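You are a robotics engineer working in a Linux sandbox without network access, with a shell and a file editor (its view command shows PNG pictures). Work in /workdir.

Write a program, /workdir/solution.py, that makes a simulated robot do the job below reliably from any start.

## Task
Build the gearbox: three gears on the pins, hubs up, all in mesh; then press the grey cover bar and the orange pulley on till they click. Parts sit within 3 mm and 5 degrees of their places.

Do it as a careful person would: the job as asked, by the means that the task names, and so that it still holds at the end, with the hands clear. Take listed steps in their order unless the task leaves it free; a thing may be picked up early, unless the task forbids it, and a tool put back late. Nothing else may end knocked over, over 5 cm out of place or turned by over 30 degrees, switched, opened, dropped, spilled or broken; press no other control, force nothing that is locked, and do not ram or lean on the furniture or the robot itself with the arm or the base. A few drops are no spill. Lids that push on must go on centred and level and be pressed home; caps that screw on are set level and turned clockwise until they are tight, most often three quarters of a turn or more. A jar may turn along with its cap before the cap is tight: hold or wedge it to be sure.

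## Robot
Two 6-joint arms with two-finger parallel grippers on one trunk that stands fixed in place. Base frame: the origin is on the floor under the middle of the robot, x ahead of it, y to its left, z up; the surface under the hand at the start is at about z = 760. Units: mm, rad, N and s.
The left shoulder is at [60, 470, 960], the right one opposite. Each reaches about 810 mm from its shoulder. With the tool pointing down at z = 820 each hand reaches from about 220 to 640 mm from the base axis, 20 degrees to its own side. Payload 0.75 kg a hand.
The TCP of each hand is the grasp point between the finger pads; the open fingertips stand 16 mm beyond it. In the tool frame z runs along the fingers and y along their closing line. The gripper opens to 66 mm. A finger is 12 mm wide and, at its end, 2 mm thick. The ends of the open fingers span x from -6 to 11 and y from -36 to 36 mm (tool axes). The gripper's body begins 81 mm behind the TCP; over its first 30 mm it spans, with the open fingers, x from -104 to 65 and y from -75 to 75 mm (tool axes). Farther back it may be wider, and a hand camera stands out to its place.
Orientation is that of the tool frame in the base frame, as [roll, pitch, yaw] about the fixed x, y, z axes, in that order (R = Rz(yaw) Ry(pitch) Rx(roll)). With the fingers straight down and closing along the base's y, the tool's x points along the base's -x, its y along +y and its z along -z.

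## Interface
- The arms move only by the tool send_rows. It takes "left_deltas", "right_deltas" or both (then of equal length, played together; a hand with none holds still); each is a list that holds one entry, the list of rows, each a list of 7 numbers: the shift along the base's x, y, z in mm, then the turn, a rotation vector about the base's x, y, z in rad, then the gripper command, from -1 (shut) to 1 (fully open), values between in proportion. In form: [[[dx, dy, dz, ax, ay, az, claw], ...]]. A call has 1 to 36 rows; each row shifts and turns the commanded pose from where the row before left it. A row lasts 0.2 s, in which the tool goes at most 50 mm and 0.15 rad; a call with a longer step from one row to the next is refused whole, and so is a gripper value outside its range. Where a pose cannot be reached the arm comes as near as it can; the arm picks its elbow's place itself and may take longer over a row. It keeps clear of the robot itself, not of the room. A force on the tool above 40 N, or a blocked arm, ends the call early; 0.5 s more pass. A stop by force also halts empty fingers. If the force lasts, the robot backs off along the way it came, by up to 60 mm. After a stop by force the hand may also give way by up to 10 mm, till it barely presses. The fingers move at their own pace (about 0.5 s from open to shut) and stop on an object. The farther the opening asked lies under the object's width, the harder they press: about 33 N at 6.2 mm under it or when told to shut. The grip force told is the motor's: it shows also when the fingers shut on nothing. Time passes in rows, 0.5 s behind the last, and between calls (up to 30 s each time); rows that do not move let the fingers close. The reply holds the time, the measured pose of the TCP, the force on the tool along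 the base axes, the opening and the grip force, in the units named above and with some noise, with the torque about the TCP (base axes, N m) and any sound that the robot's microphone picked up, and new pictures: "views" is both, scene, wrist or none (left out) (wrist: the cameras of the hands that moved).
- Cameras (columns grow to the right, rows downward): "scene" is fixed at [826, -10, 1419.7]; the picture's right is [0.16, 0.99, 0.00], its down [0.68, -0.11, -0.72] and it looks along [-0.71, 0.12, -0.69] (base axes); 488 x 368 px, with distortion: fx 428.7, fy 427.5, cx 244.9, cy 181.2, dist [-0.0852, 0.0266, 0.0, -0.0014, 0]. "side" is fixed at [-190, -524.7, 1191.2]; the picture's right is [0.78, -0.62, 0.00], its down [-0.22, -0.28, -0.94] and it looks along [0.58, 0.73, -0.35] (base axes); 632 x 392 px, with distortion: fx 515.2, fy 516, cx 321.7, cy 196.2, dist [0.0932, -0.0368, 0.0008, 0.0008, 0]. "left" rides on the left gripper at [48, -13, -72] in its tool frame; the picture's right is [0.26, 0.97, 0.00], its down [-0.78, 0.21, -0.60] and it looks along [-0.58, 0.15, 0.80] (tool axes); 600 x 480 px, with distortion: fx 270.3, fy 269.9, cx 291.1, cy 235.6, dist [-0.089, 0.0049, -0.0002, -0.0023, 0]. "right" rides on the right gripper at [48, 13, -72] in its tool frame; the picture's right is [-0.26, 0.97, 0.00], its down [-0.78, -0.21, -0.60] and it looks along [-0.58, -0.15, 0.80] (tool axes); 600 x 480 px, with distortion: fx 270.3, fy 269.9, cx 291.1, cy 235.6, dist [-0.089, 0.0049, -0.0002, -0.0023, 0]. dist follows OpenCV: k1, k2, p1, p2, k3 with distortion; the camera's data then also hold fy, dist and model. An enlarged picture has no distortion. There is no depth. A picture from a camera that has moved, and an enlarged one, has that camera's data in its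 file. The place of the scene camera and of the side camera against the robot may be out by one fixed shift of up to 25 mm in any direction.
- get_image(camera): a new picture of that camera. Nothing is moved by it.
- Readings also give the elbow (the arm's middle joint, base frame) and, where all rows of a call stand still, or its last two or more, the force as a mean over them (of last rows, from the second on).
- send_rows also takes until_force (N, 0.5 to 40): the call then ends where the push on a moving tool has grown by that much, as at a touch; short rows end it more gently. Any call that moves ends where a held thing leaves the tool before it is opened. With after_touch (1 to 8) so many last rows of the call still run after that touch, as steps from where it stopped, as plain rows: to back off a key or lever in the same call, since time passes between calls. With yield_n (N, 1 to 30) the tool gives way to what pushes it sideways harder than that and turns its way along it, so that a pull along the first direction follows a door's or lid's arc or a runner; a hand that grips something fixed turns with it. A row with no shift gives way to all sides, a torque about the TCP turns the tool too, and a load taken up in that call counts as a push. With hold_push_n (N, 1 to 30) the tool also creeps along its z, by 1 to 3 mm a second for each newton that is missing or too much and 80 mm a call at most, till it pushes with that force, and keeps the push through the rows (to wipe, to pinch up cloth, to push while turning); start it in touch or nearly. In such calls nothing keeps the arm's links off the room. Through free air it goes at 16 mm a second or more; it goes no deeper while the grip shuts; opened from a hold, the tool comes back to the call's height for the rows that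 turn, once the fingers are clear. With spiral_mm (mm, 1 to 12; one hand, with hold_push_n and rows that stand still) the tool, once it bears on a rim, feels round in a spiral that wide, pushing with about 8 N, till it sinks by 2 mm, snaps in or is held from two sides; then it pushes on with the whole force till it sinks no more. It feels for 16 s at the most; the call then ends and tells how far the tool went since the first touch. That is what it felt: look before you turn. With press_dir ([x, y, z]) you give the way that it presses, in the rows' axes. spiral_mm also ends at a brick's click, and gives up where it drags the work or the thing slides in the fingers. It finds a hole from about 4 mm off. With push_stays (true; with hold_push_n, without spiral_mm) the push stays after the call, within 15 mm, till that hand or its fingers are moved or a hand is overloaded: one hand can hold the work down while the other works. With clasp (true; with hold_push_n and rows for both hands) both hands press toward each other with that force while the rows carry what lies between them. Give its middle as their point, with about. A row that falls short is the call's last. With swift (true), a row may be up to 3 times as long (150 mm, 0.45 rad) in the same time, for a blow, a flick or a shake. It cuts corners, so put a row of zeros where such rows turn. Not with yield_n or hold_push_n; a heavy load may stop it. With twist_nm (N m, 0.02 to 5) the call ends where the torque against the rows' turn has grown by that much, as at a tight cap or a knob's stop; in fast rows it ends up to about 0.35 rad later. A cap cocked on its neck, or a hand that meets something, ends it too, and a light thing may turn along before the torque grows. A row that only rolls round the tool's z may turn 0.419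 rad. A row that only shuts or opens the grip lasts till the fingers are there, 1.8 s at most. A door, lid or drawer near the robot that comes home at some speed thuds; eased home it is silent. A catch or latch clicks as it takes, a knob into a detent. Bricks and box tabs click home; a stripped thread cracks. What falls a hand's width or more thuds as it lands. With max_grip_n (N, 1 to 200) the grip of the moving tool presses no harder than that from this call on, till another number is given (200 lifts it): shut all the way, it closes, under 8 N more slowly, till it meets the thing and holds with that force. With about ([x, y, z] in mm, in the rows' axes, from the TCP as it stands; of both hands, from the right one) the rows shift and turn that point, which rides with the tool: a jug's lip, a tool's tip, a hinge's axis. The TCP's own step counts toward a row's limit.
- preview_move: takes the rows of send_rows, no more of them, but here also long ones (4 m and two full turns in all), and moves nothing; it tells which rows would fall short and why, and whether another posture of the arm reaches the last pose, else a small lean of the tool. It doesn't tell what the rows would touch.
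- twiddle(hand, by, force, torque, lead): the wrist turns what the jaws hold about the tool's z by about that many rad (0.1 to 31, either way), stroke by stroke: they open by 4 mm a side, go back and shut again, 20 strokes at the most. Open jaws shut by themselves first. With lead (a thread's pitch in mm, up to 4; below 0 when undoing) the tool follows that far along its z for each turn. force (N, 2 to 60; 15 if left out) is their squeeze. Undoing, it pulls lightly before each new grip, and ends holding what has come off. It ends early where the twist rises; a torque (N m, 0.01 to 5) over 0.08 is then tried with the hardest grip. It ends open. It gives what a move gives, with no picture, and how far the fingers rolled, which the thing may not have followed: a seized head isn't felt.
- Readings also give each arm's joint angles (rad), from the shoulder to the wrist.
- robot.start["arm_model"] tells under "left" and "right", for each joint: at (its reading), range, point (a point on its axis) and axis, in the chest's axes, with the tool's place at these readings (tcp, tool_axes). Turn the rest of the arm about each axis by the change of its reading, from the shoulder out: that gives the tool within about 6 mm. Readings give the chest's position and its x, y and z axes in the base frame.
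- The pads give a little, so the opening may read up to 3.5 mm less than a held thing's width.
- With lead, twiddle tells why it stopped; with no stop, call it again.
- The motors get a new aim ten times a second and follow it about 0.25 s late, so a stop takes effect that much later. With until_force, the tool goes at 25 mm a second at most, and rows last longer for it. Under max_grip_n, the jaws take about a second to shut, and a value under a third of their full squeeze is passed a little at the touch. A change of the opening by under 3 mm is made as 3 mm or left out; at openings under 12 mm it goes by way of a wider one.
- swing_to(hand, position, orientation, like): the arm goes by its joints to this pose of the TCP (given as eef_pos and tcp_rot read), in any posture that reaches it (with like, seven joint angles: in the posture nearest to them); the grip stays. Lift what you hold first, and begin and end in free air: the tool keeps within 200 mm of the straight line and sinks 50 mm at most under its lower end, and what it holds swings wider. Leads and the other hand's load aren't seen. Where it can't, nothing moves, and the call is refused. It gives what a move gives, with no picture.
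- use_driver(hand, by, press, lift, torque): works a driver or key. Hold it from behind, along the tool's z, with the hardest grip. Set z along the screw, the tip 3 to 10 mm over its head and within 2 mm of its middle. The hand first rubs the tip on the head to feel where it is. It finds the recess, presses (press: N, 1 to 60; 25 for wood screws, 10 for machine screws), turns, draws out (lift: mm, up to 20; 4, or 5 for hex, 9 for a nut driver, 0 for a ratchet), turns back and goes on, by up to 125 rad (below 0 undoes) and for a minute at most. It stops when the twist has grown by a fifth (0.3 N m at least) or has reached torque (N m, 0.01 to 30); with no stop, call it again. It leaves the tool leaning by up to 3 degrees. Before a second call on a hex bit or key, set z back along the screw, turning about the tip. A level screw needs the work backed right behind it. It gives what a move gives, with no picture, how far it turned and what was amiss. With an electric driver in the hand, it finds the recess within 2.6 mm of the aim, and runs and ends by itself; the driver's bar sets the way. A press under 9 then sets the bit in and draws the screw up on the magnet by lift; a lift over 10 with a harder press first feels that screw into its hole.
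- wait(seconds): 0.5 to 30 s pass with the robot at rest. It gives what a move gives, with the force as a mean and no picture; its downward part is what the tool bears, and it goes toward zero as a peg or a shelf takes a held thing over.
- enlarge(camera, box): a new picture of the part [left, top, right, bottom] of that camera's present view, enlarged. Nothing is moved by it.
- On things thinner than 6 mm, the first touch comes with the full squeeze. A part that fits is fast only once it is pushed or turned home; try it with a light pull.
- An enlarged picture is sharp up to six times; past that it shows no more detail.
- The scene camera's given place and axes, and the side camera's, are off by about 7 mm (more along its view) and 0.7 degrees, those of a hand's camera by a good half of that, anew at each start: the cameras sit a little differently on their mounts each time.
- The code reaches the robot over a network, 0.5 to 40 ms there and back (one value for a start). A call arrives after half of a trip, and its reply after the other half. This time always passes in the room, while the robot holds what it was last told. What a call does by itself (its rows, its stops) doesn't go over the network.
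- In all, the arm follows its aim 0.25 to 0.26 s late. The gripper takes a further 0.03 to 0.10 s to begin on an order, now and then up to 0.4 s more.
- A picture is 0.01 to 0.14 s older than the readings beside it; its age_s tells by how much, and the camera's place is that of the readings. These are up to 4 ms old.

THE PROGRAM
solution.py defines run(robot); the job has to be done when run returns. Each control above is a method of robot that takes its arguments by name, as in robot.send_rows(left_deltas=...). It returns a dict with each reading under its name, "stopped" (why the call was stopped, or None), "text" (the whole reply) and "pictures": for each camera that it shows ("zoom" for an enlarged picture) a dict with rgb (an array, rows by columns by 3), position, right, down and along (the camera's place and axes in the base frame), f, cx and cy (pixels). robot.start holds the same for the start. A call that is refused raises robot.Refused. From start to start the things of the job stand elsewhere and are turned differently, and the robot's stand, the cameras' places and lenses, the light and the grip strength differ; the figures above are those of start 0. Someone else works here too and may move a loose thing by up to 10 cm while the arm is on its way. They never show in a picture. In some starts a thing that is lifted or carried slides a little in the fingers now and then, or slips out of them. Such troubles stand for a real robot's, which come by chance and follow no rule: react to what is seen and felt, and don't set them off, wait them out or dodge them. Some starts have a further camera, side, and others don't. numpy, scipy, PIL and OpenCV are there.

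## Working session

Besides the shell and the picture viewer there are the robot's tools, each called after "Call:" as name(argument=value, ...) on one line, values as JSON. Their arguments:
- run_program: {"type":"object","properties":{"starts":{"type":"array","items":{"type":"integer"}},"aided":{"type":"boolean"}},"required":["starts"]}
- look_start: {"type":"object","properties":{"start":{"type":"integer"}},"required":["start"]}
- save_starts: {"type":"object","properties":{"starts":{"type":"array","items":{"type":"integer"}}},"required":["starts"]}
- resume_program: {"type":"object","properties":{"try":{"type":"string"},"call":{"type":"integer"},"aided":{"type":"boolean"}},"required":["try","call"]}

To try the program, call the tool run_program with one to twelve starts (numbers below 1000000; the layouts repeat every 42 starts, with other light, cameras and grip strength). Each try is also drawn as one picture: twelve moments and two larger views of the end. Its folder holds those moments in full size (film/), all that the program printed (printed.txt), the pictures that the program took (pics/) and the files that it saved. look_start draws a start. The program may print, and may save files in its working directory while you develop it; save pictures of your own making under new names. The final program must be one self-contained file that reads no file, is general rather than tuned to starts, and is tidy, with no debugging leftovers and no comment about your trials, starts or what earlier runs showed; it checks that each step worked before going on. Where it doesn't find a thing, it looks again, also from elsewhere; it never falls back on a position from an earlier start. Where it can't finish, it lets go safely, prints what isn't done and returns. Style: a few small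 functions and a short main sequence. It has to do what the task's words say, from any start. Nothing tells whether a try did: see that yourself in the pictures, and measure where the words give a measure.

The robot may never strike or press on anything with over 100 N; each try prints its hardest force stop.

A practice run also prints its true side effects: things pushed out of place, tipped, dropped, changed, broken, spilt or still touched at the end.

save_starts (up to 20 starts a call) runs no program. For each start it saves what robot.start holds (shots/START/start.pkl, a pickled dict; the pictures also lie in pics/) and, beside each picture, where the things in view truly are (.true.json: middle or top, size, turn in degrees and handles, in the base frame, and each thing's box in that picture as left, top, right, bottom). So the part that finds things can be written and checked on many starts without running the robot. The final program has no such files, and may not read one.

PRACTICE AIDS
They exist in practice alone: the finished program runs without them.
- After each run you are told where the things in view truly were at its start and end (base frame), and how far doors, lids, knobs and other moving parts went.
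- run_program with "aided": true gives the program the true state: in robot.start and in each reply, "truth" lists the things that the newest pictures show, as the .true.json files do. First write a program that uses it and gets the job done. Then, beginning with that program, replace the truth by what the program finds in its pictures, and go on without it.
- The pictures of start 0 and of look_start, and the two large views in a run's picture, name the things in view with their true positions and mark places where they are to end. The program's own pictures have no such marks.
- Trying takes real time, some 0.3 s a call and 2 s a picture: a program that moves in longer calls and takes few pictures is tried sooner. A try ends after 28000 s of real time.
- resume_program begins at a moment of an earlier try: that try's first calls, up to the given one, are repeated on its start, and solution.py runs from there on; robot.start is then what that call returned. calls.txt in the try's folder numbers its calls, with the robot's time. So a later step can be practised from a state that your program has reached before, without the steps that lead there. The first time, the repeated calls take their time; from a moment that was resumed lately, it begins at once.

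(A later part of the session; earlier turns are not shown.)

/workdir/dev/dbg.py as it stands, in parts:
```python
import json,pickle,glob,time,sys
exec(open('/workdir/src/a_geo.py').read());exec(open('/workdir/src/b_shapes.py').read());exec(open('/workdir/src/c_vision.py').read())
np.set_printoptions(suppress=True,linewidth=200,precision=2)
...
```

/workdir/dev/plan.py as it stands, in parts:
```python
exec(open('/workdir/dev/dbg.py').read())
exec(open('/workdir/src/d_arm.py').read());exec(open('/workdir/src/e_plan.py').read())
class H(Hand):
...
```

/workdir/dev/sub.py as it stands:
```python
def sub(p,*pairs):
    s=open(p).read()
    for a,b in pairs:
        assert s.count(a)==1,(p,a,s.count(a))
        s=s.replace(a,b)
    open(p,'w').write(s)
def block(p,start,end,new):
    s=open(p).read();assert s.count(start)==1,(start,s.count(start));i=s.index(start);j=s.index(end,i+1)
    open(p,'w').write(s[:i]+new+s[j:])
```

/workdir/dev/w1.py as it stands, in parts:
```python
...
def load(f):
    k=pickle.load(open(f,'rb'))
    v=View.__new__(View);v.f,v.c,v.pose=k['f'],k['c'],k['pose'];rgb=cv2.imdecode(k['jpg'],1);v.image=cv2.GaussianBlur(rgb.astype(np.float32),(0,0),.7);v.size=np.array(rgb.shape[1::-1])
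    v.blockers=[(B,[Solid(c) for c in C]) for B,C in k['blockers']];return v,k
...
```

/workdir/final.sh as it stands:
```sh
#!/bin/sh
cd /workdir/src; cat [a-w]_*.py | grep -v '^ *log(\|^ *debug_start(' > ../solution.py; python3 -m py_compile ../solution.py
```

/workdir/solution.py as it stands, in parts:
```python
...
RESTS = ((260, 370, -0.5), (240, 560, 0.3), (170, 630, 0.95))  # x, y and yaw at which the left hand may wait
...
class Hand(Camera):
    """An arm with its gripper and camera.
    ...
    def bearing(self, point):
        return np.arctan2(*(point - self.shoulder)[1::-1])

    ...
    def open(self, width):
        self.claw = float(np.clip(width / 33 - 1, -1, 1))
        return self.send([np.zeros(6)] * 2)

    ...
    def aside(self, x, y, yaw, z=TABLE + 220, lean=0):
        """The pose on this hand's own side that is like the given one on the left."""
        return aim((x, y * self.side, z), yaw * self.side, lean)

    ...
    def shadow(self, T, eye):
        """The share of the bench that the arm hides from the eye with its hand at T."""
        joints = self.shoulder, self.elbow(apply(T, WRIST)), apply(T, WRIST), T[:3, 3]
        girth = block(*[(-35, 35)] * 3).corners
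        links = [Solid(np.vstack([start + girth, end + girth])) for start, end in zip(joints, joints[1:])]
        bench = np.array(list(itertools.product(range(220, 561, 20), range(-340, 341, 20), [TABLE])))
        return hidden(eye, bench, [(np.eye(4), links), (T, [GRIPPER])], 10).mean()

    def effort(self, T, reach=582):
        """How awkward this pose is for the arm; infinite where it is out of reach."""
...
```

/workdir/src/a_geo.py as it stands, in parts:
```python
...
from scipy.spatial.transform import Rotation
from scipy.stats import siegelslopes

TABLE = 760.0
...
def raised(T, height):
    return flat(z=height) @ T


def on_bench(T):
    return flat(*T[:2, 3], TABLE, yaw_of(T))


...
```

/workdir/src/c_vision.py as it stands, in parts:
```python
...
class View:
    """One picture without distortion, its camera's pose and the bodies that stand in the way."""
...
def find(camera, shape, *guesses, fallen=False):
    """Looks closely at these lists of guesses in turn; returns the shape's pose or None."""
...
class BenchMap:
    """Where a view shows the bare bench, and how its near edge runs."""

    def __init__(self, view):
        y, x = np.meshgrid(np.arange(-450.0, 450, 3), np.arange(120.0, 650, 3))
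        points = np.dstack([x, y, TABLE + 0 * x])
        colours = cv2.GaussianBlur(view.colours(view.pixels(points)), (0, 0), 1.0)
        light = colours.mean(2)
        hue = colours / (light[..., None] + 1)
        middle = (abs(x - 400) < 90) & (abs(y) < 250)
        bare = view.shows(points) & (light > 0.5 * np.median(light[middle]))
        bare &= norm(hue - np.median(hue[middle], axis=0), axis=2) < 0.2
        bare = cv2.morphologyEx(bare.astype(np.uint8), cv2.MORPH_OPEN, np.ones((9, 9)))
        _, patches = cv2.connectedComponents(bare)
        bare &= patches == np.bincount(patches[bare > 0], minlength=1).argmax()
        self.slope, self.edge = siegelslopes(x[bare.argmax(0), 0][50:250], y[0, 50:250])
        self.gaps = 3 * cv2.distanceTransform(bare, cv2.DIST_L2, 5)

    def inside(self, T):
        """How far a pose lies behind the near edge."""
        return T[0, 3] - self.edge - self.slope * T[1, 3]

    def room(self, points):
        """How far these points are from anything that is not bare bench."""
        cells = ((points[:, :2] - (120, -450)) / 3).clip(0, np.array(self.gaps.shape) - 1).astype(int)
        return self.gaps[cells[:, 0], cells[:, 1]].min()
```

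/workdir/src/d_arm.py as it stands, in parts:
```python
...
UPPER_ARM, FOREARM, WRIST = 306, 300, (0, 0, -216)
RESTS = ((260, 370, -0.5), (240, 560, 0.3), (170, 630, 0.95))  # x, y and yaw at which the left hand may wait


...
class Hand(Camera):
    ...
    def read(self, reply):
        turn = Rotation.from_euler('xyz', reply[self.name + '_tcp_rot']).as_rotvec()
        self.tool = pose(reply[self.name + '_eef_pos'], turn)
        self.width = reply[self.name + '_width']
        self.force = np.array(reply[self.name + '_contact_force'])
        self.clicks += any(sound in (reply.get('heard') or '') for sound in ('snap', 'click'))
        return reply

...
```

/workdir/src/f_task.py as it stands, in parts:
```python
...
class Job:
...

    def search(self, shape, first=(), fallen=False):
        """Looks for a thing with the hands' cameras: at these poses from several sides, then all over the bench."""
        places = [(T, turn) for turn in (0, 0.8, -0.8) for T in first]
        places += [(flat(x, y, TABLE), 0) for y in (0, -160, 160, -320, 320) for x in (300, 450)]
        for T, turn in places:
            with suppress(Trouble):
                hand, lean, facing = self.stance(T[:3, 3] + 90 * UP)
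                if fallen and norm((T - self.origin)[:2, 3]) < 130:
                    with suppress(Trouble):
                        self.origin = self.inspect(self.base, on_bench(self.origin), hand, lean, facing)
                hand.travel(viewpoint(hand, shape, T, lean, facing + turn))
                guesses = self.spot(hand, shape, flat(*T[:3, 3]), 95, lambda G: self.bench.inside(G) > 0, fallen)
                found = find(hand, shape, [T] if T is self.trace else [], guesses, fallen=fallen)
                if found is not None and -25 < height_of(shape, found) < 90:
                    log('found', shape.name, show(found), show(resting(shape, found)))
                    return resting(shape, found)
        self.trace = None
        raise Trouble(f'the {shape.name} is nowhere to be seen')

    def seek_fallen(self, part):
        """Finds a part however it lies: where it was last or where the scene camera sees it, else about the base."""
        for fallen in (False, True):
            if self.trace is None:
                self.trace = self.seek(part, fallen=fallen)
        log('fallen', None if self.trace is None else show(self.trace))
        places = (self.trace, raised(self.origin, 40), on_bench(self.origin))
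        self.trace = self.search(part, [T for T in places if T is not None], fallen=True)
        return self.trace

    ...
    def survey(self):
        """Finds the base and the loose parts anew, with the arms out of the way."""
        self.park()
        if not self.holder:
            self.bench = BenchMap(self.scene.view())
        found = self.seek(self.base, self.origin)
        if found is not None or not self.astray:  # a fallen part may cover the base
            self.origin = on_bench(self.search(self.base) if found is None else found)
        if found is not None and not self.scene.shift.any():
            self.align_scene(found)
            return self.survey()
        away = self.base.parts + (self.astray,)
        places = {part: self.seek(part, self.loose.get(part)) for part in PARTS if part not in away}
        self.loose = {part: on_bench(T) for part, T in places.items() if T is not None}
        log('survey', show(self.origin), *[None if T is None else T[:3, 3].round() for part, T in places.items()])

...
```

View /workdir/v/a.png

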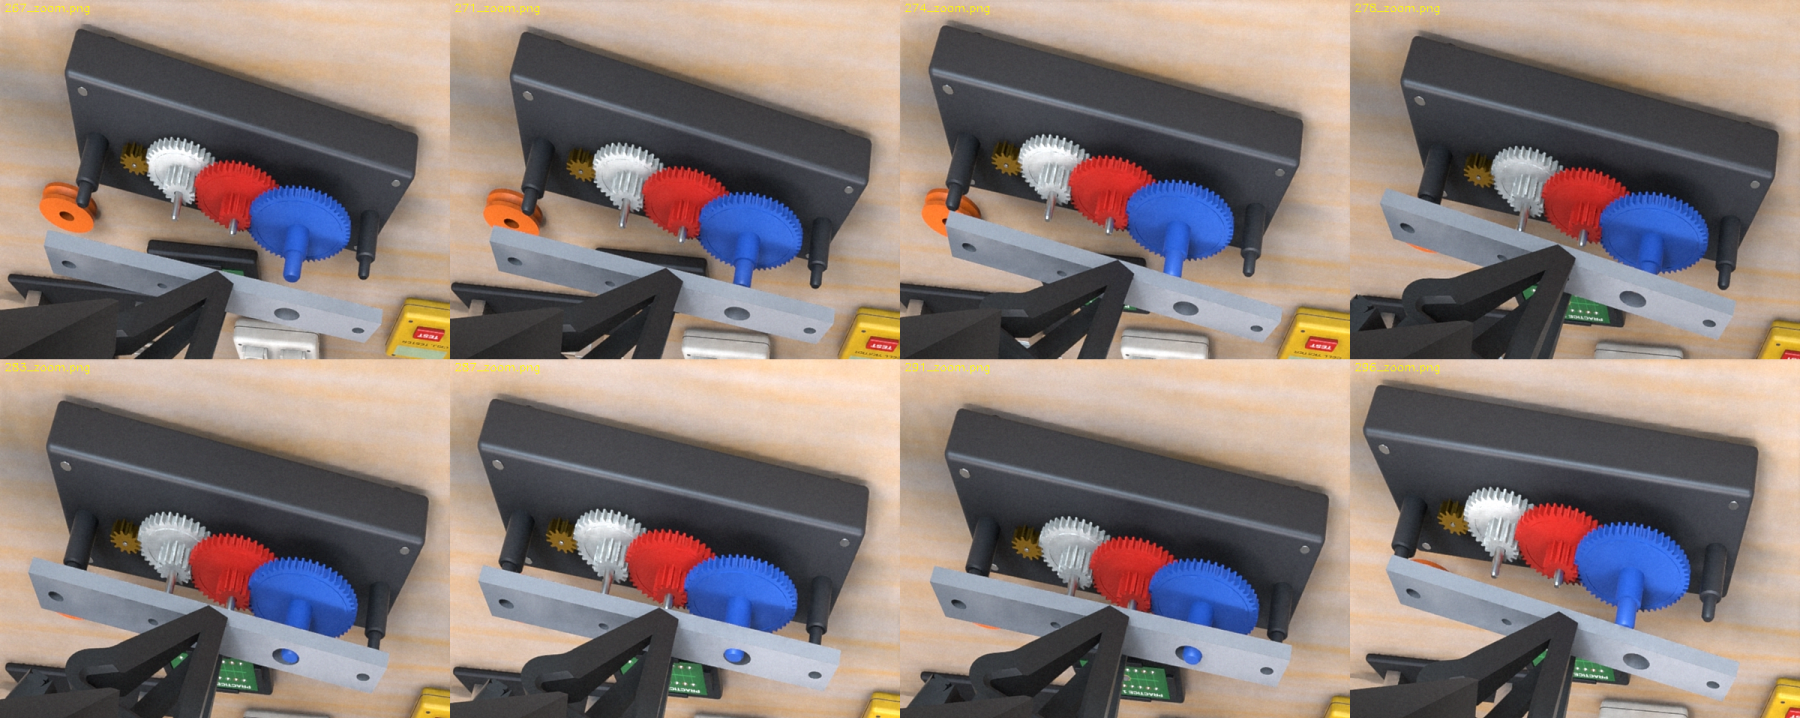

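```bash
cd /workdir && cat > dev/r4.py <<'E'
import sys,glob,json,pickle;sys.path.insert(0,'/workdir')
from solution import *
np.set_printoptions(suppress=True,precision=2,linewidth=220)
P={}
for f in glob.glob('runs/*/pics/000_scene.json')+glob.glob('shots/*/pics/000_scene.json'):
    s=int(f.split('/')[1].split('start')[-1].split('_')[0]) if f.split('/')[1][-1].isdigit() else -1
    P[s]=np.array(json.load(open(f))['position'])
class R: start=pickle.load(open('shots/5016/start.pkl','rb'))
h=Hand(R,'left',P[5016])
E=np.array(list(P.values()));E[:,1]=abs(E[:,1]);d=E-(420,0,780)
az=np.degrees(np.arctan2(d[:,1],d[:,0]));el=np.degrees(np.arcsin(d[:,2]/norm(d,axis=1)))
print('az',np.sort(az).round()[::4],'\nel',np.percentile(el,[0,5,50,95,100]),'dist',np.percentile(norm(d,axis=1),[0,5,50,95,100]))
print(np.c_[az,el,norm(d,axis=1)][az>80].round().tolist())
rng=np.random.default_rng(0);S=[]
for _ in range(60):
    a,e,r=np.radians(rng.uniform(95,155)),np.radians(rng.uniform(33,60)),rng.uniform(830,1050)
    S.append((420,0,780)+r*np.array([np.cos(a)*np.cos(e),np.sin(a)*np.cos(e),np.sin(e)]))
cams=list(E[az>85])+S;n=(az>85).sum()
C=list(RESTS)+[(x,y,round(h.bearing(np.array([x,y,0])),2)) for x in (100,170,260,340,400,450) for y in (370,420,470,540,620,700,800,860)]
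C=[c for c in C if h.effort(h.aside(*c))<3]
M=np.array([[h.shadow(h.aside(*c),e) for e in cams] for c in C]);pickle.dump((C,M,cams,n),open('dev/rests.pkl','wb'))
cur=M[:3].min(0);print('now',cur[:n].mean(),cur[:n].max(),cur[n:].mean(),(cur[n:]>.3).mean())
for i in np.argsort([np.minimum(cur,m).mean() for m in M])[:14]:
    m=np.minimum(cur,M[i]);print(C[i],round(h.effort(h.aside(*C[i])),2),np.array([m[:n].mean(),m[:n].max(),m[n:].mean(),(m[n:]>.3).mean()]))
E
time python3 dev/r4.py
```

```text
az [  1.   2.   4.   6.   8.   8.  12.  15.  17.  19.  21.  22.  24.  27.  28.  33.  34.  35.  36.  40.  42.  43.  47.  48.  50.  52.  56.  59.  64.  65.  70.  78.  90.  92.  97. 134. 137. 141. 144. 145. 149.] 
el [33.75 40.05 53.54 67.66 72.04] dist [ 701.12  740.52  822.76 1109.23 1222.98]
[[138.0, 43.0, 905.0], [81.0, 49.0, 873.0], [145.0, 51.0, 950.0], [91.0, 42.0, 879.0], [145.0, 49.0, 965.0], [137.0, 51.0, 972.0], [137.0, 35.0, 954.0], [134.0, 35.0, 901.0], [147.0, 50.0, 962.0], [92.0, 47.0, 887.0], [141.0, 54.0, 896.0], [97.0, 43.0, 1223.0], [101.0, 39.0, 837.0], [147.0, 48.0, 956.0], [106.0, 37.0, 895.0], [94.0, 42.0, 911.0], [144.0, 40.0, 961.0], [96.0, 43.0, 835.0], [142.0, 55.0, 947.0], [96.0, 39.0, 848.0], [90.0, 39.0, 1164.0], [146.0, 38.0, 949.0], [90.0, 42.0, 840.0], [140.0, 44.0, 912.0], [105.0, 42.0, 908.0], [141.0, 46.0, 1012.0], [137.0, 42.0, 861.0], [92.0, 41.0, 835.0], [137.0, 54.0, 961.0], [141.0, 48.0, 928.0], [144.0, 53.0, 954.0], [87.0, 44.0, 838.0], [149.0, 48.0, 919.0], [81.0, 43.0, 813.0], [143.0, 54.0, 932.0], [144.0, 42.0, 1025.0]]
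now 0.05569561157796452 0.7968253968253968 0.11431216931216932 0.16666666666666666
(400, 860, np.float64(0.85)) 2.59 [0.   0.06 0.   0.  ]
(450, 800, np.float64(0.7)) 1.39 [0.   0.06 0.01 0.  ]
(340, 860, np.float64(0.95)) 0.0 [0.   0.06 0.01 0.02]
(100, 860, np.float64(1.47)) 0.0 [0.   0.04 0.02 0.02]
(400, 800, np.float64(0.77)) 0.0 [0.   0.06 0.02 0.03]
(260, 860, np.float64(1.1)) 0.0 [0.   0.   0.03 0.03]
(170, 860, np.float64(1.3)) 0.0 [0.   0.   0.03 0.03]
(450, 700, np.float64(0.53)) 0.0 [0.   0.06 0.03 0.05]
(340, 800, np.float64(0.87)) 0.0 [0.   0.06 0.04 0.05]
(260, 800, np.float64(1.03)) 0.0 [0.   0.09 0.04 0.05]
(400, 700, np.float64(0.59)) 0.0 [0.01 0.09 0.04 0.05]
(450, 620, np.float64(0.37)) 0.0 [0.01 0.12 0.05 0.05]
(170, 800, np.float64(1.25)) 0.0 [0.01 0.2  0.06 0.07]
(340, 700, np.float64(0.69)) 0.0 [0.01 0.17 0.06 0.07]
real	0m8.482s
user	0m8.309s
sys	0m0.174s
```

```bash
cd /workdir && python3 - <<'E'
exec(open('dev/sub.py').read())
sub('src/c_vision.py',
 ("""        self.slope, self.edge = siegelslopes(x[bare.argmax(0), 0][50:250], y[0, 50:250])
""","""        self.edge = np.percentile(x[bare.argmax(0), 0][bare.any(0)], 25)  # what hides the bench only sets it back
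"""),
 ("return T[0, 3] - self.edge - self.slope * T[1, 3]","return T[0, 3] - self.edge"),
 ("and how its near edge runs.","and where its near edge is."))
sub('src/a_geo.py',("from scipy.stats import siegelslopes\n",""))
sub('src/d_arm.py',("RESTS = ((260, 370, -0.5), (240, 560, 0.3), (170, 630, 0.95))  # x, y and yaw at which the left hand may wait",
 "# x, y and yaw at which the left hand may wait\nRESTS = ((260, 370, -0.5), (240, 560, 0.3), (170, 630, 0.95), (430, 660, 0.45))"))
sub('src/f_task.py',
 ("""            self.origin = on_bench(self.search(self.base) if found is None else found)
""","""            self.origin = on_bench(self.search(self.base, [self.origin]) if found is None else found)
"""),
 ("places = [(T, turn) for turn in (0, 0.8, -0.8) for T in first]","places = [(T, turn) for turn in (0, 0.8, -0.8) for T in first if T is not None]"),
 ("""        places = (self.trace, raised(self.origin, 40), on_bench(self.origin))
        self.trace = self.search(part, [T for T in places if T is not None], fallen=True)
""","""        self.trace = self.search(part, (self.trace, raised(self.origin, 40), on_bench(self.origin)), fallen=True)
"""),
 ("def search(self, shape, first=(), fallen=False):","def search(self, shape, first, fallen=False):"))
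E
./final.sh; awk 'length>120' solution.py; cat > dev/r5.py <<'E'
import sys,glob,json,pickle;sys.path.insert(0,'/workdir')
import solution as N, final_072 as O, numpy as np, cv2
def pic(p):
    d=json.load(open(p+'.json'));d['rgb']=cv2.imread(p+'.png')[:,:,::-1];return d
out=[]
for d in sorted(glob.glob('runs/0[67]*_start*'))+sorted(glob.glob('runs/05[0-9]_start*')):
    F=sorted(glob.glob(d+'/pics/*_scene.json'))[1:]
    if len(F)<12:continue
    r=[]
    for f in (F if '5016' in d else [F[0],F[len(F)//2]]):
        p=pic(f[:-5]);a,b=N.BenchMap(N.View(p)),O.BenchMap(O.View(p));r.append((a.edge,b.edge,b.slope))
    r=np.array(r);out.append(r[0])
    if abs(r[:,0]-r[:,1]).max()>10 or np.ptp(r[:,0])>10 or abs(r[:,2]).max()>.05:print(d,np.unique(r.round(1),axis=0).tolist())
out=np.array(out);print(len(out),np.sort(out[:,0]).astype(int).tolist())
E
time python3 dev/r5.py
```

```text
runs/063_start3005 [[267.0, 309.0, 0.0]]
runs/063_start3006 [[183.0, 309.0, 0.0]]
runs/064_start4206 [[193.5, 211.5, 0.0], [195.0, 210.6, -0.0]]
runs/065_start6004 [[165.0, 195.0, 0.0]]
runs/072_start5000 [[141.0, 180.0, 0.0], [144.0, 180.0, 0.0]]
runs/072_start5004 [[174.0, 201.0, 0.0]]
runs/073_start5016 [[120.0, 120.0, 0.0], [237.0, 240.8, 0.0], [237.0, 240.9, 0.0], [237.0, 241.3, 0.0], [237.0, 241.4, 0.0], [237.0, 241.5, 0.0], [237.0, 242.4, 0.0], [237.0, 242.6, 0.0], [240.0, 241.8, 0.0], [240.0, 242.1, 0.0], [240.0, 242.2, 0.0], [240.0, 242.3, 0.0], [240.0, 242.5, 0.0], [240.0, 242.6, 0.0], [339.0, 409.3, -0.5], [345.0, 416.4, -0.5], [345.0, 418.4, -0.5], [348.0, 420.5, -0.5], [351.0, 423.2, -0.5], [351.0, 423.5, -0.5], [351.0, 427.1, -0.5], [354.0, 427.5, -0.5], [357.0, 432.9, -0.5], [357.8, 407.4, -0.4]]
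92 [141, 162, 162, 165, 168, 174, 174, 174, 174, 177, 177, 180, 183, 183, 183, 183, 186, 186, 186, 189, 189, 192, 192, 192, 193, 195, 195, 198, 201, 204, 204, 204, 204, 207, 210, 210, 213, 216, 219, 222, 222, 228, 231, 231, 234, 234, 234, 237, 237, 240, 240, 243, 243, 243, 243, 243, 246, 252, 255, 267, 270, 276, 279, 279, 282, 282, 282, 282, 282, 285, 288, 288, 288, 288, 291, 291, 294, 294, 294, 294, 297, 297, 303, 303, 303, 303, 303, 306, 306, 306, 306, 309]
real	0m10.693s
user	0m9.951s
sys	0m1.049s
```

```bash
cd /workdir && python3 - <<'E'
exec(open('dev/sub.py').read())
sub('src/c_vision.py',
 ("""        self.edge = np.percentile(x[bare.argmax(0), 0][bare.any(0)], 25)  # what hides the bench only sets it back
""","""        self.edge = np.median(x[bare.argmax(0), 0][bare.any(0) & (abs(y[0]) < 300)])
"""))
E
./final.sh; python3 dev/r5.py | cut -c1-600; grep -n "np.median(x" -B14 solution.py | head -20
```

```text
runs/073_start5016 [[120.0, 120.0, 0.0], [240.0, 240.8, 0.0], [240.0, 240.9, 0.0], [240.0, 241.3, 0.0], [240.0, 241.4, 0.0], [243.0, 241.5, 0.0], [243.0, 241.8, 0.0], [243.0, 242.1, 0.0], [243.0, 242.2, 0.0], [243.0, 242.3, 0.0], [243.0, 242.4, 0.0], [243.0, 242.5, 0.0], [243.0, 242.6, 0.0], [390.0, 409.3, -0.5], [396.0, 407.4, -0.4], [399.0, 416.4, -0.5], [399.0, 418.4, -0.5], [403.5, 420.5, -0.5], [405.0, 423.2, -0.5], [405.0, 423.5, -0.5], [405.0, 427.1, -0.5], [405.0, 427.5, -0.5], [405.0, 432.9, -0.5]]
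92 [162, 162, 168, 174, 174, 177, 180, 180, 180, 180, 183, 183, 186, 186, 186, 189, 192, 192, 192, 192, 195, 195, 195, 195, 201, 201, 204, 204, 207, 207, 207, 207, 210, 213, 213, 216, 219, 222, 222, 225, 228, 234, 237, 237, 237, 237, 240, 240, 243, 243, 243, 246, 246, 246, 249, 249, 252, 258, 270, 279, 279, 282, 282, 282, 285, 285, 285, 285, 288, 288, 291, 291, 294, 294, 294, 294, 297, 297, 300, 300, 303, 303, 303, 303, 306, 306, 306, 309, 309, 309, 309, 309]
624-    """Where a view shows the bare bench, and where its near edge is."""
625-
626-    def __init__(self, view):
627-        y, x = np.meshgrid(np.arange(-450.0, 450, 3), np.arange(120.0, 650, 3))
628-        points = np.dstack([x, y, TABLE + 0 * x])
629-        colours = cv2.GaussianBlur(view.colours(view.pixels(points)), (0, 0), 1.0)
630-        light = colours.mean(2)
631-        hue = colours / (light[..., None] + 1)
632-        middle = (abs(x - 400) < 90) & (abs(y) < 250)
633-        bare = view.shows(points) & (light > 0.5 * np.median(light[middle]))
634-        bare &= norm(hue - np.median(hue[middle], axis=0), axis=2) < 0.2
635-        bare = cv2.morphologyEx(bare.astype(np.uint8), cv2.MORPH_OPEN, np.ones((9, 9)))
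636-        _, patches = cv2.connectedComponents(bare)
637-        bare &= patches == np.bincount(patches[bare > 0], minlength=1).argmax()
638:        self.edge = np.median(x[bare.argmax(0), 0][bare.any(0) & (abs(y[0]) < 300)])
```

```bash
cd /workdir && python3 - <<'E'
exec(open('dev/sub.py').read())
sub('src/c_vision.py',
 ("[bare.any(0) & (abs(y[0]) < 300)])","[abs(y[0]) < 300])"))
sub('src/f_task.py',
 ("found = find(hand, shape, [T] if T is self.trace else [], guesses, fallen=fallen)",
  "found = find(hand, shape, [T] if T is self.trace or T is self.origin else [], guesses, fallen=fallen)"))
E
./final.sh; awk 'length>120' solution.py; python3 dev/r5.py | cut -c1-200; diff final_072.py solution.py
```

```text
runs/073_start5016 [[120.0, 120.0, 0.0], [240.0, 240.8, 0.0], [240.0, 240.9, 0.0], [240.0, 241.3, 0.0], [240.0, 241.4, 0.0], [243.0, 241.5, 0.0], [243.0, 241.8, 0.0], [243.0, 242.1, 0.0], [243.0, 242.
92 [162, 162, 168, 174, 174, 177, 180, 180, 180, 180, 183, 183, 186, 186, 186, 189, 192, 192, 192, 192, 195, 195, 195, 195, 201, 201, 204, 204, 207, 207, 207, 207, 210, 213, 213, 216, 219, 222, 222, 2
17d16
< from scipy.stats import siegelslopes
625c624
<     """Where a view shows the bare bench, and how its near edge runs."""
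---
>     """Where a view shows the bare bench, and where its near edge is."""
639c638
<         self.slope, self.edge = siegelslopes(x[bare.argmax(0), 0][50:250], y[0, 50:250])
---
>         self.edge = np.median(x[bare.argmax(0), 0][abs(y[0]) < 300])
644c643
<         return T[0, 3] - self.edge - self.slope * T[1, 3]
---
>         return T[0, 3] - self.edge
655c654,655
< RESTS = ((260, 370, -0.5), (240, 560, 0.3), (170, 630, 0.95))  # x, y and yaw at which the left hand may wait
---
> # x, y and yaw at which the left hand may wait
> RESTS = ((260, 370, -0.5), (240, 560, 0.3), (170, 630, 0.95), (430, 660, 0.45))
1215c1215
<     def search(self, shape, first=(), fallen=False):
---
>     def search(self, shape, first, fallen=False):
1217c1217
<         places = [(T, turn) for turn in (0, 0.8, -0.8) for T in first]
---
>         places = [(T, turn) for turn in (0, 0.8, -0.8) for T in first if T is not None]
1227c1227
<                 found = find(hand, shape, [T] if T is self.trace else [], guesses, fallen=fallen)
---
>                 found = find(hand, shape, [T] if T is self.trace or T is self.origin else [], guesses, fallen=fallen)
1238,1239c1238
<         places = (self.trace, raised(self.origin, 40), on_bench(self.origin))
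<         self.trace = self.search(part, [T for T in places if T is not None], fallen=True)
---
>         self.trace = self.search(part, (self.trace, raised(self.origin, 40), on_bench(self.origin)), fallen=True)
1258c1257
<             self.origin = on_bench(self.search(self.base) if found is None else found)
---
>             self.origin = on_bench(self.search(self.base, [self.origin]) if found is None else found)
```

Call:
run_program(starts=[5016,3,6], aided=false)

```text
start 5016: the program ran to its end; ended at 553 s after 306 calls; force stops 0; side effects: none; picture: runs/075_start5016/film.png
truly, at the start (base frame, mm): gearbox base middle [381.0, 8.0, 794.0], turned -87.0 degrees; white gear middle [466.0, 30.0, 768.0], turned -152.0 degrees; red gear middle [457.0, -63.0, 768.0], turned 1.0 degrees; blue gear middle [374.0, 173.0, 776.0], turned -110.0 degrees; cover bar middle [294.0, 37.0, 764.0], turned -87.0 degrees; pulley middle [408.0, -196.0, 766.0], turned -113.0 degrees; test button middle [576.0, 188.0, 780.0], slid to -0.0 (shut 0.0, open 2.0); yellow battery tester middle [595.0, 205.0, 774.0], turned -94.0 degrees; green practice board middle [545.0, 15.0, 774.0], turned -90.0 degrees; steel board holder middle [545.0, 15.0, 767.0], turned -90.0 degrees; soldering iron middle [611.0, -106.0, 799.0], turned -90.0 degrees; soldering iron rest middle [610.0, -90.0, 783.0], turned -90.0 degrees; yellow bell button middle [602.0, 373.0, 779.0], slid to -0.0 (shut 0.0, open 2.0); white battery charger middle [670.0, 65.0, 777.0], turned -88.0 degrees; servo dial middle [603.0, 419.0, 790.0], turned to 0.0 degrees (shut 0.0, open 180.0); yellow propeller middle [700.0, 320.0, 806.0], turned to -0.0 degrees (shut 0.0, open 360.0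)
truly, at the end (base frame, mm): gearbox base middle [377.0, 9.0, 794.0], turned -89.0 degrees; white gear middle [377.0, 37.0, 800.0], turned -175.0 degrees; red gear middle [377.0, 8.0, 807.0], turned -46.0 degrees; blue gear middle [378.0, -24.0, 822.0], turned -125.0 degrees; cover bar middle [377.0, 9.0, 821.0], turned -89.0 degrees; pulley middle [378.0, -24.0, 832.0], turned -96.0 degrees; board power switch middle [591.0, 507.0, 782.0], slid to 0.0 (shut 0.0, open 12.0); motor switch middle [593.0, 469.0, 782.0], slid to 0.0 (shut 0.0, open 12.0); servo dial middle [603.0, 419.0, 790.0], turned to 0.0 degrees (shut 0.0, open 180.0); blue nine volt battery middle [697.0, 510.0, 801.0], turned -87.0 degrees; empty white reel middle [485.0, -545.0, 772.0], turned -70.0 degrees; yellow bell button middle [602.0, 373.0, 779.0], slid to -0.0 (shut 0.0, open 2.0); experiment board middle [650.0, 410.0, 780.0], turned -87.0 degrees; top desk drawer middle [435.0, -469.0, 618.0], slid to 0.0 (shut 0.0, open 360.0)
truly, parts that move: test button slides from 0 (shut) to 2 (open) mm: -0 at the start, -0 to -0 on the way, -0 at the end; yellow bell button slides from 0 (shut) to 2 (open) mm: -0 at the start, -0 to -0 on the way, -0 at the end; servo dial turns from 0 (shut) to 180 (open) degrees: 0 at the start, 0 to 0 on the way, 0 at the end; yellow propeller turns from 0 (shut) to 360 (open) degrees: -0 at the start, -0 to -0 on the way, -0 at the end; motor switch slides from 0 (shut) to 12 (open) mm: 0 at the start, 0 to 0 on the way, 0 at the end; board power switch slides from 0 (shut) to 12 (open) mm: 0 at the start, 0 to 0 on the way, 0 at the end; top desk drawer slides from 0 (shut) to 360 (open) mm: 0 at the start, 0 to 0 on the way, 0 at the end; spray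 head slides from 0 (shut) to 5 (open) mm: -0 at the start, -0 to -0 on the way, -0 at the end

start 3: the program ran to its end; ended at 569 s after 307 calls; force stops 0; side effects: none; picture: runs/075_start3/film.png
truly, at the start (base frame, mm): gearbox base middle [367.0, 21.0, 794.0], turned -108.0 degrees; white gear middle [509.0, -100.0, 768.0], turned 180.0 degrees; red gear middle [352.0, -115.0, 768.0], turned -164.0 degrees; blue gear middle [403.0, 182.0, 776.0], turned 63.0 degrees; cover bar middle [505.0, 159.0, 764.0], turned -75.0 degrees; pulley middle [476.0, 33.0, 766.0], turned -151.0 degrees; soldering iron middle [611.0, -106.0, 799.0], turned -90.0 degrees; green practice board middle [545.0, 15.0, 774.0], turned -90.0 degrees; soldering iron rest middle [610.0, -90.0, 783.0], turned -90.0 degrees; steel board holder middle [545.0, 15.0, 767.0], turned -90.0 degrees; test button middle [576.0, 188.0, 780.0], slid to -0.0 (shut 0.0, open 2.0); tester contact spring middle [571.0, 232.0, 785.0], slid to -0.0 (shut 0.0, open 2.0); first bay contact spring middle [626.0, 80.0, 791.0], slid to -0.0 (shut 0.0, open 2.0); yellow battery tester middle [595.0, 205.0, 774.0], turned -94.0 degrees; soldering iron lead middle [723.0, -234.0, 766.0]; kitchen scale tare button middle [574.0, -475.0, 779.0], slid to -0.0 (shut 0.0, open 2.0)
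truly, at the end (base frame, mm): gearbox base middle [367.0, 21.0, 794.0], turned -108.0 degrees; white gear middle [375.0, 47.0, 800.0], turned -157.0 degrees; red gear middle [366.0, 20.0, 807.0], turned -161.0 degrees; blue gear middle [357.0, -11.0, 822.0], turned 37.0 degrees; cover bar middle [367.0, 21.0, 821.0], turned -108.0 degrees; pulley middle [357.0, -11.0, 832.0], turned -135.0 degrees; mug middle [580.0, -620.0, 807.0], turned -120.0 degrees; empty white reel middle [485.0, -545.0, 772.0], turned -70.0 degrees; lid middle [720.0, -630.0, 970.0], turned -70.0 degrees; kitchen scale tare button middle [574.0, -475.0, 779.0], slid to -0.0 (shut 0.0, open 2.0); water bottle middle [720.0, -630.0, 866.0], turned -70.0 degrees; yellow scrap tray middle [550.0, -905.0, 752.0], turned -90.0 degrees; kitchen scale middle [660.0, -420.0, 769.0], turned -90.0 degrees; tester contact spring middle [571.0, 232.0, 785.0], slid to -0.0 (shut 0.0, open 2.0); servo dial middle [603.0, 419.0, 790.0], turned to 0.0 degrees (shut 0.0, open 180.0); yellow bell button middle [602.0, 373.0, 779.0], slid to -0.0 (shut 0.0, open 2.0)
truly, parts that move: test button slides from 0 (shut) to 2 (open) mm: -0 at the start, -0 to -0 on the way, -0 at the end; tester contact spring slides from 0 (shut) to 2 (open) mm: -0 at the start, -0 to -0 on the way, -0 at the end; first bay contact spring slides from 0 (shut) to 2 (open) mm: -0 at the start, -0 to -0 on the way, -0 at the end; kitchen scale tare button slides from 0 (shut) to 2 (open) mm: -0 at the start, -0 to -0 on the way, -0 at the end; servo dial turns from 0 (shut) to 180 (open) degrees: 0 at the start, 0 to 0 on the way, 0 at the end; yellow bell button slides from 0 (shut) to 2 (open) mm: -0 at the start, -0 to -0 on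 the way, -0 at the end; motor switch slides from 0 (shut) to 12 (open) mm: 0 at the start, 0 to 0 on the way, 0 at the end; board power switch slides from 0 (shut) to 12 (open) mm: 0 at the start, 0 to 0 on the way, 0 at the end

start 6: the program ran to its end; ended at 713 s after 367 calls; force stops 0; side effects: none; picture: runs/075_start6/film.png
truly, at the start (base frame, mm): gearbox base middle [375.0, 47.0, 794.0], turned -71.0 degrees; white gear middle [341.0, -90.0, 768.0], turned 121.0 degrees; red gear middle [453.0, -134.0, 768.0], turned -93.0 degrees; blue gear middle [385.0, 208.0, 776.0], turned -134.0 degrees; cover bar middle [262.0, -11.0, 764.0], turned 79.0 degrees; pulley middle [397.0, -215.0, 766.0], turned 112.0 degrees; test button middle [526.0, 138.0, 780.0], slid to -0.0 (shut 0.0, open 2.0); yellow battery tester middle [545.0, 155.0, 774.0], turned -94.0 degrees; green practice board middle [495.0, -35.0, 774.0], turned -90.0 degrees; steel board holder middle [495.0, -35.0, 767.0], turned -90.0 degrees; soldering iron middle [561.0, -155.0, 799.0], turned -90.0 degrees; soldering iron rest middle [560.0, -140.0, 783.0], turned -90.0 degrees; yellow bell button middle [552.0, 323.0, 779.0], slid to -0.0 (shut 0.0, open 2.0); white battery charger middle [620.0, 15.0, 777.0], turned -88.0 degrees; servo dial middle [552.0, 370.0, 790.0], turned to 0.0 degrees (shut 0.0, open 180.0); yellow propeller middle [650.0, 270.0, 806.0], turned to -0.0 degrees (shut 0.0, open 360.0)
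truly, at the end (base frame, mm): gearbox base middle [375.0, 47.0, 794.0], turned -71.0 degrees; white gear middle [366.0, 74.0, 800.0], turned 107.0 degrees; red gear middle [375.0, 46.0, 807.0], turned -75.0 degrees; blue gear middle [386.0, 14.0, 822.0], turned -148.0 degrees; cover bar middle [375.0, 47.0, 821.0], turned -71.0 degrees; pulley middle [386.0, 14.0, 832.0], turned 99.0 degrees; board power switch middle [541.0, 457.0, 782.0], slid to 0.0 (shut 0.0, open 12.0); blue nine volt battery middle [647.0, 461.0, 801.0], turned -87.0 degrees; empty white reel middle [435.0, -595.0, 772.0], turned -70.0 degrees; servo dial middle [552.0, 370.0, 790.0], turned to 0.0 degrees (shut 0.0, open 180.0); soldering iron middle [561.0, -155.0, 799.0], turned -90.0 degrees; experiment board middle [600.0, 360.0, 780.0], turned -87.0 degrees; yellow bell button middle [552.0, 323.0, 779.0], slid to -0.0 (shut 0.0, open 2.0); kitchen scale middle [610.0, -470.0, 769.0], turned -90.0 degrees; top desk drawer middle [385.0, -519.0, 618.0], slid to 0.0 (shut 0.0, open 360.0); soldering iron rest middle [560.0, -140.0, 783.0], turned -90.0 degrees
truly, parts that move: test button slides from 0 (shut) to 2 (open) mm: -0 at the start, -0 to -0 on the way, -0 at the end; yellow bell button slides from 0 (shut) to 2 (open) mm: -0 at the start, -0 to -0 on the way, -0 at the end; servo dial turns from 0 (shut) to 180 (open) degrees: 0 at the start, 0 to 0 on the way, 0 at the end; yellow propeller turns from 0 (shut) to 360 (open) degrees: -0 at the start, -0 to -0 on the way, -0 at the end; board power switch slides from 0 (shut) to 12 (open) mm: 0 at the start, 0 to 0 on the way, 0 at the end; motor switch slides from 0 (shut) to 12 (open) mm: 0 at the start, 0 to 0 on the way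, 0 at the end; kitchen scale tare button slides from 0 (shut) to 2 (open) mm: -0 at the start, -0 to -0 on the way, -0 at the end; top desk drawer slides from 0 (shut) to 360 (open) mm: 0 at the start, 0 to 0 on the way, 0 at the end
```

View /workdir/runs/075_start5016/film.png

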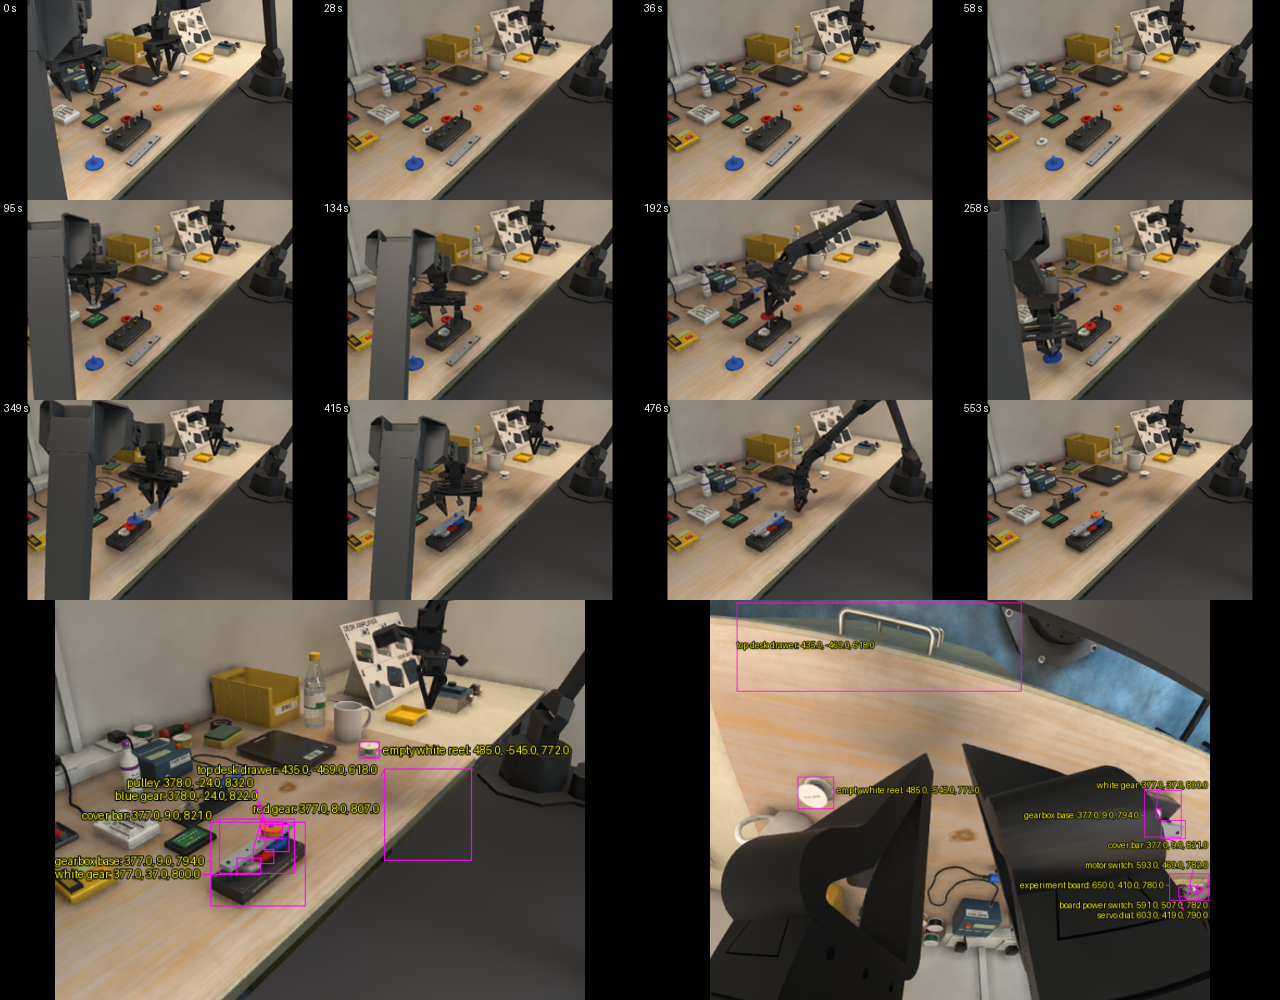

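```bash
cd /workdir && cp solution.py final_075.py && rm -rf src_bak75 && cp -r src src_bak75; df -h /workdir | tail -1
```

```text
/dev/vda        252G   14G   68G  17% /
```

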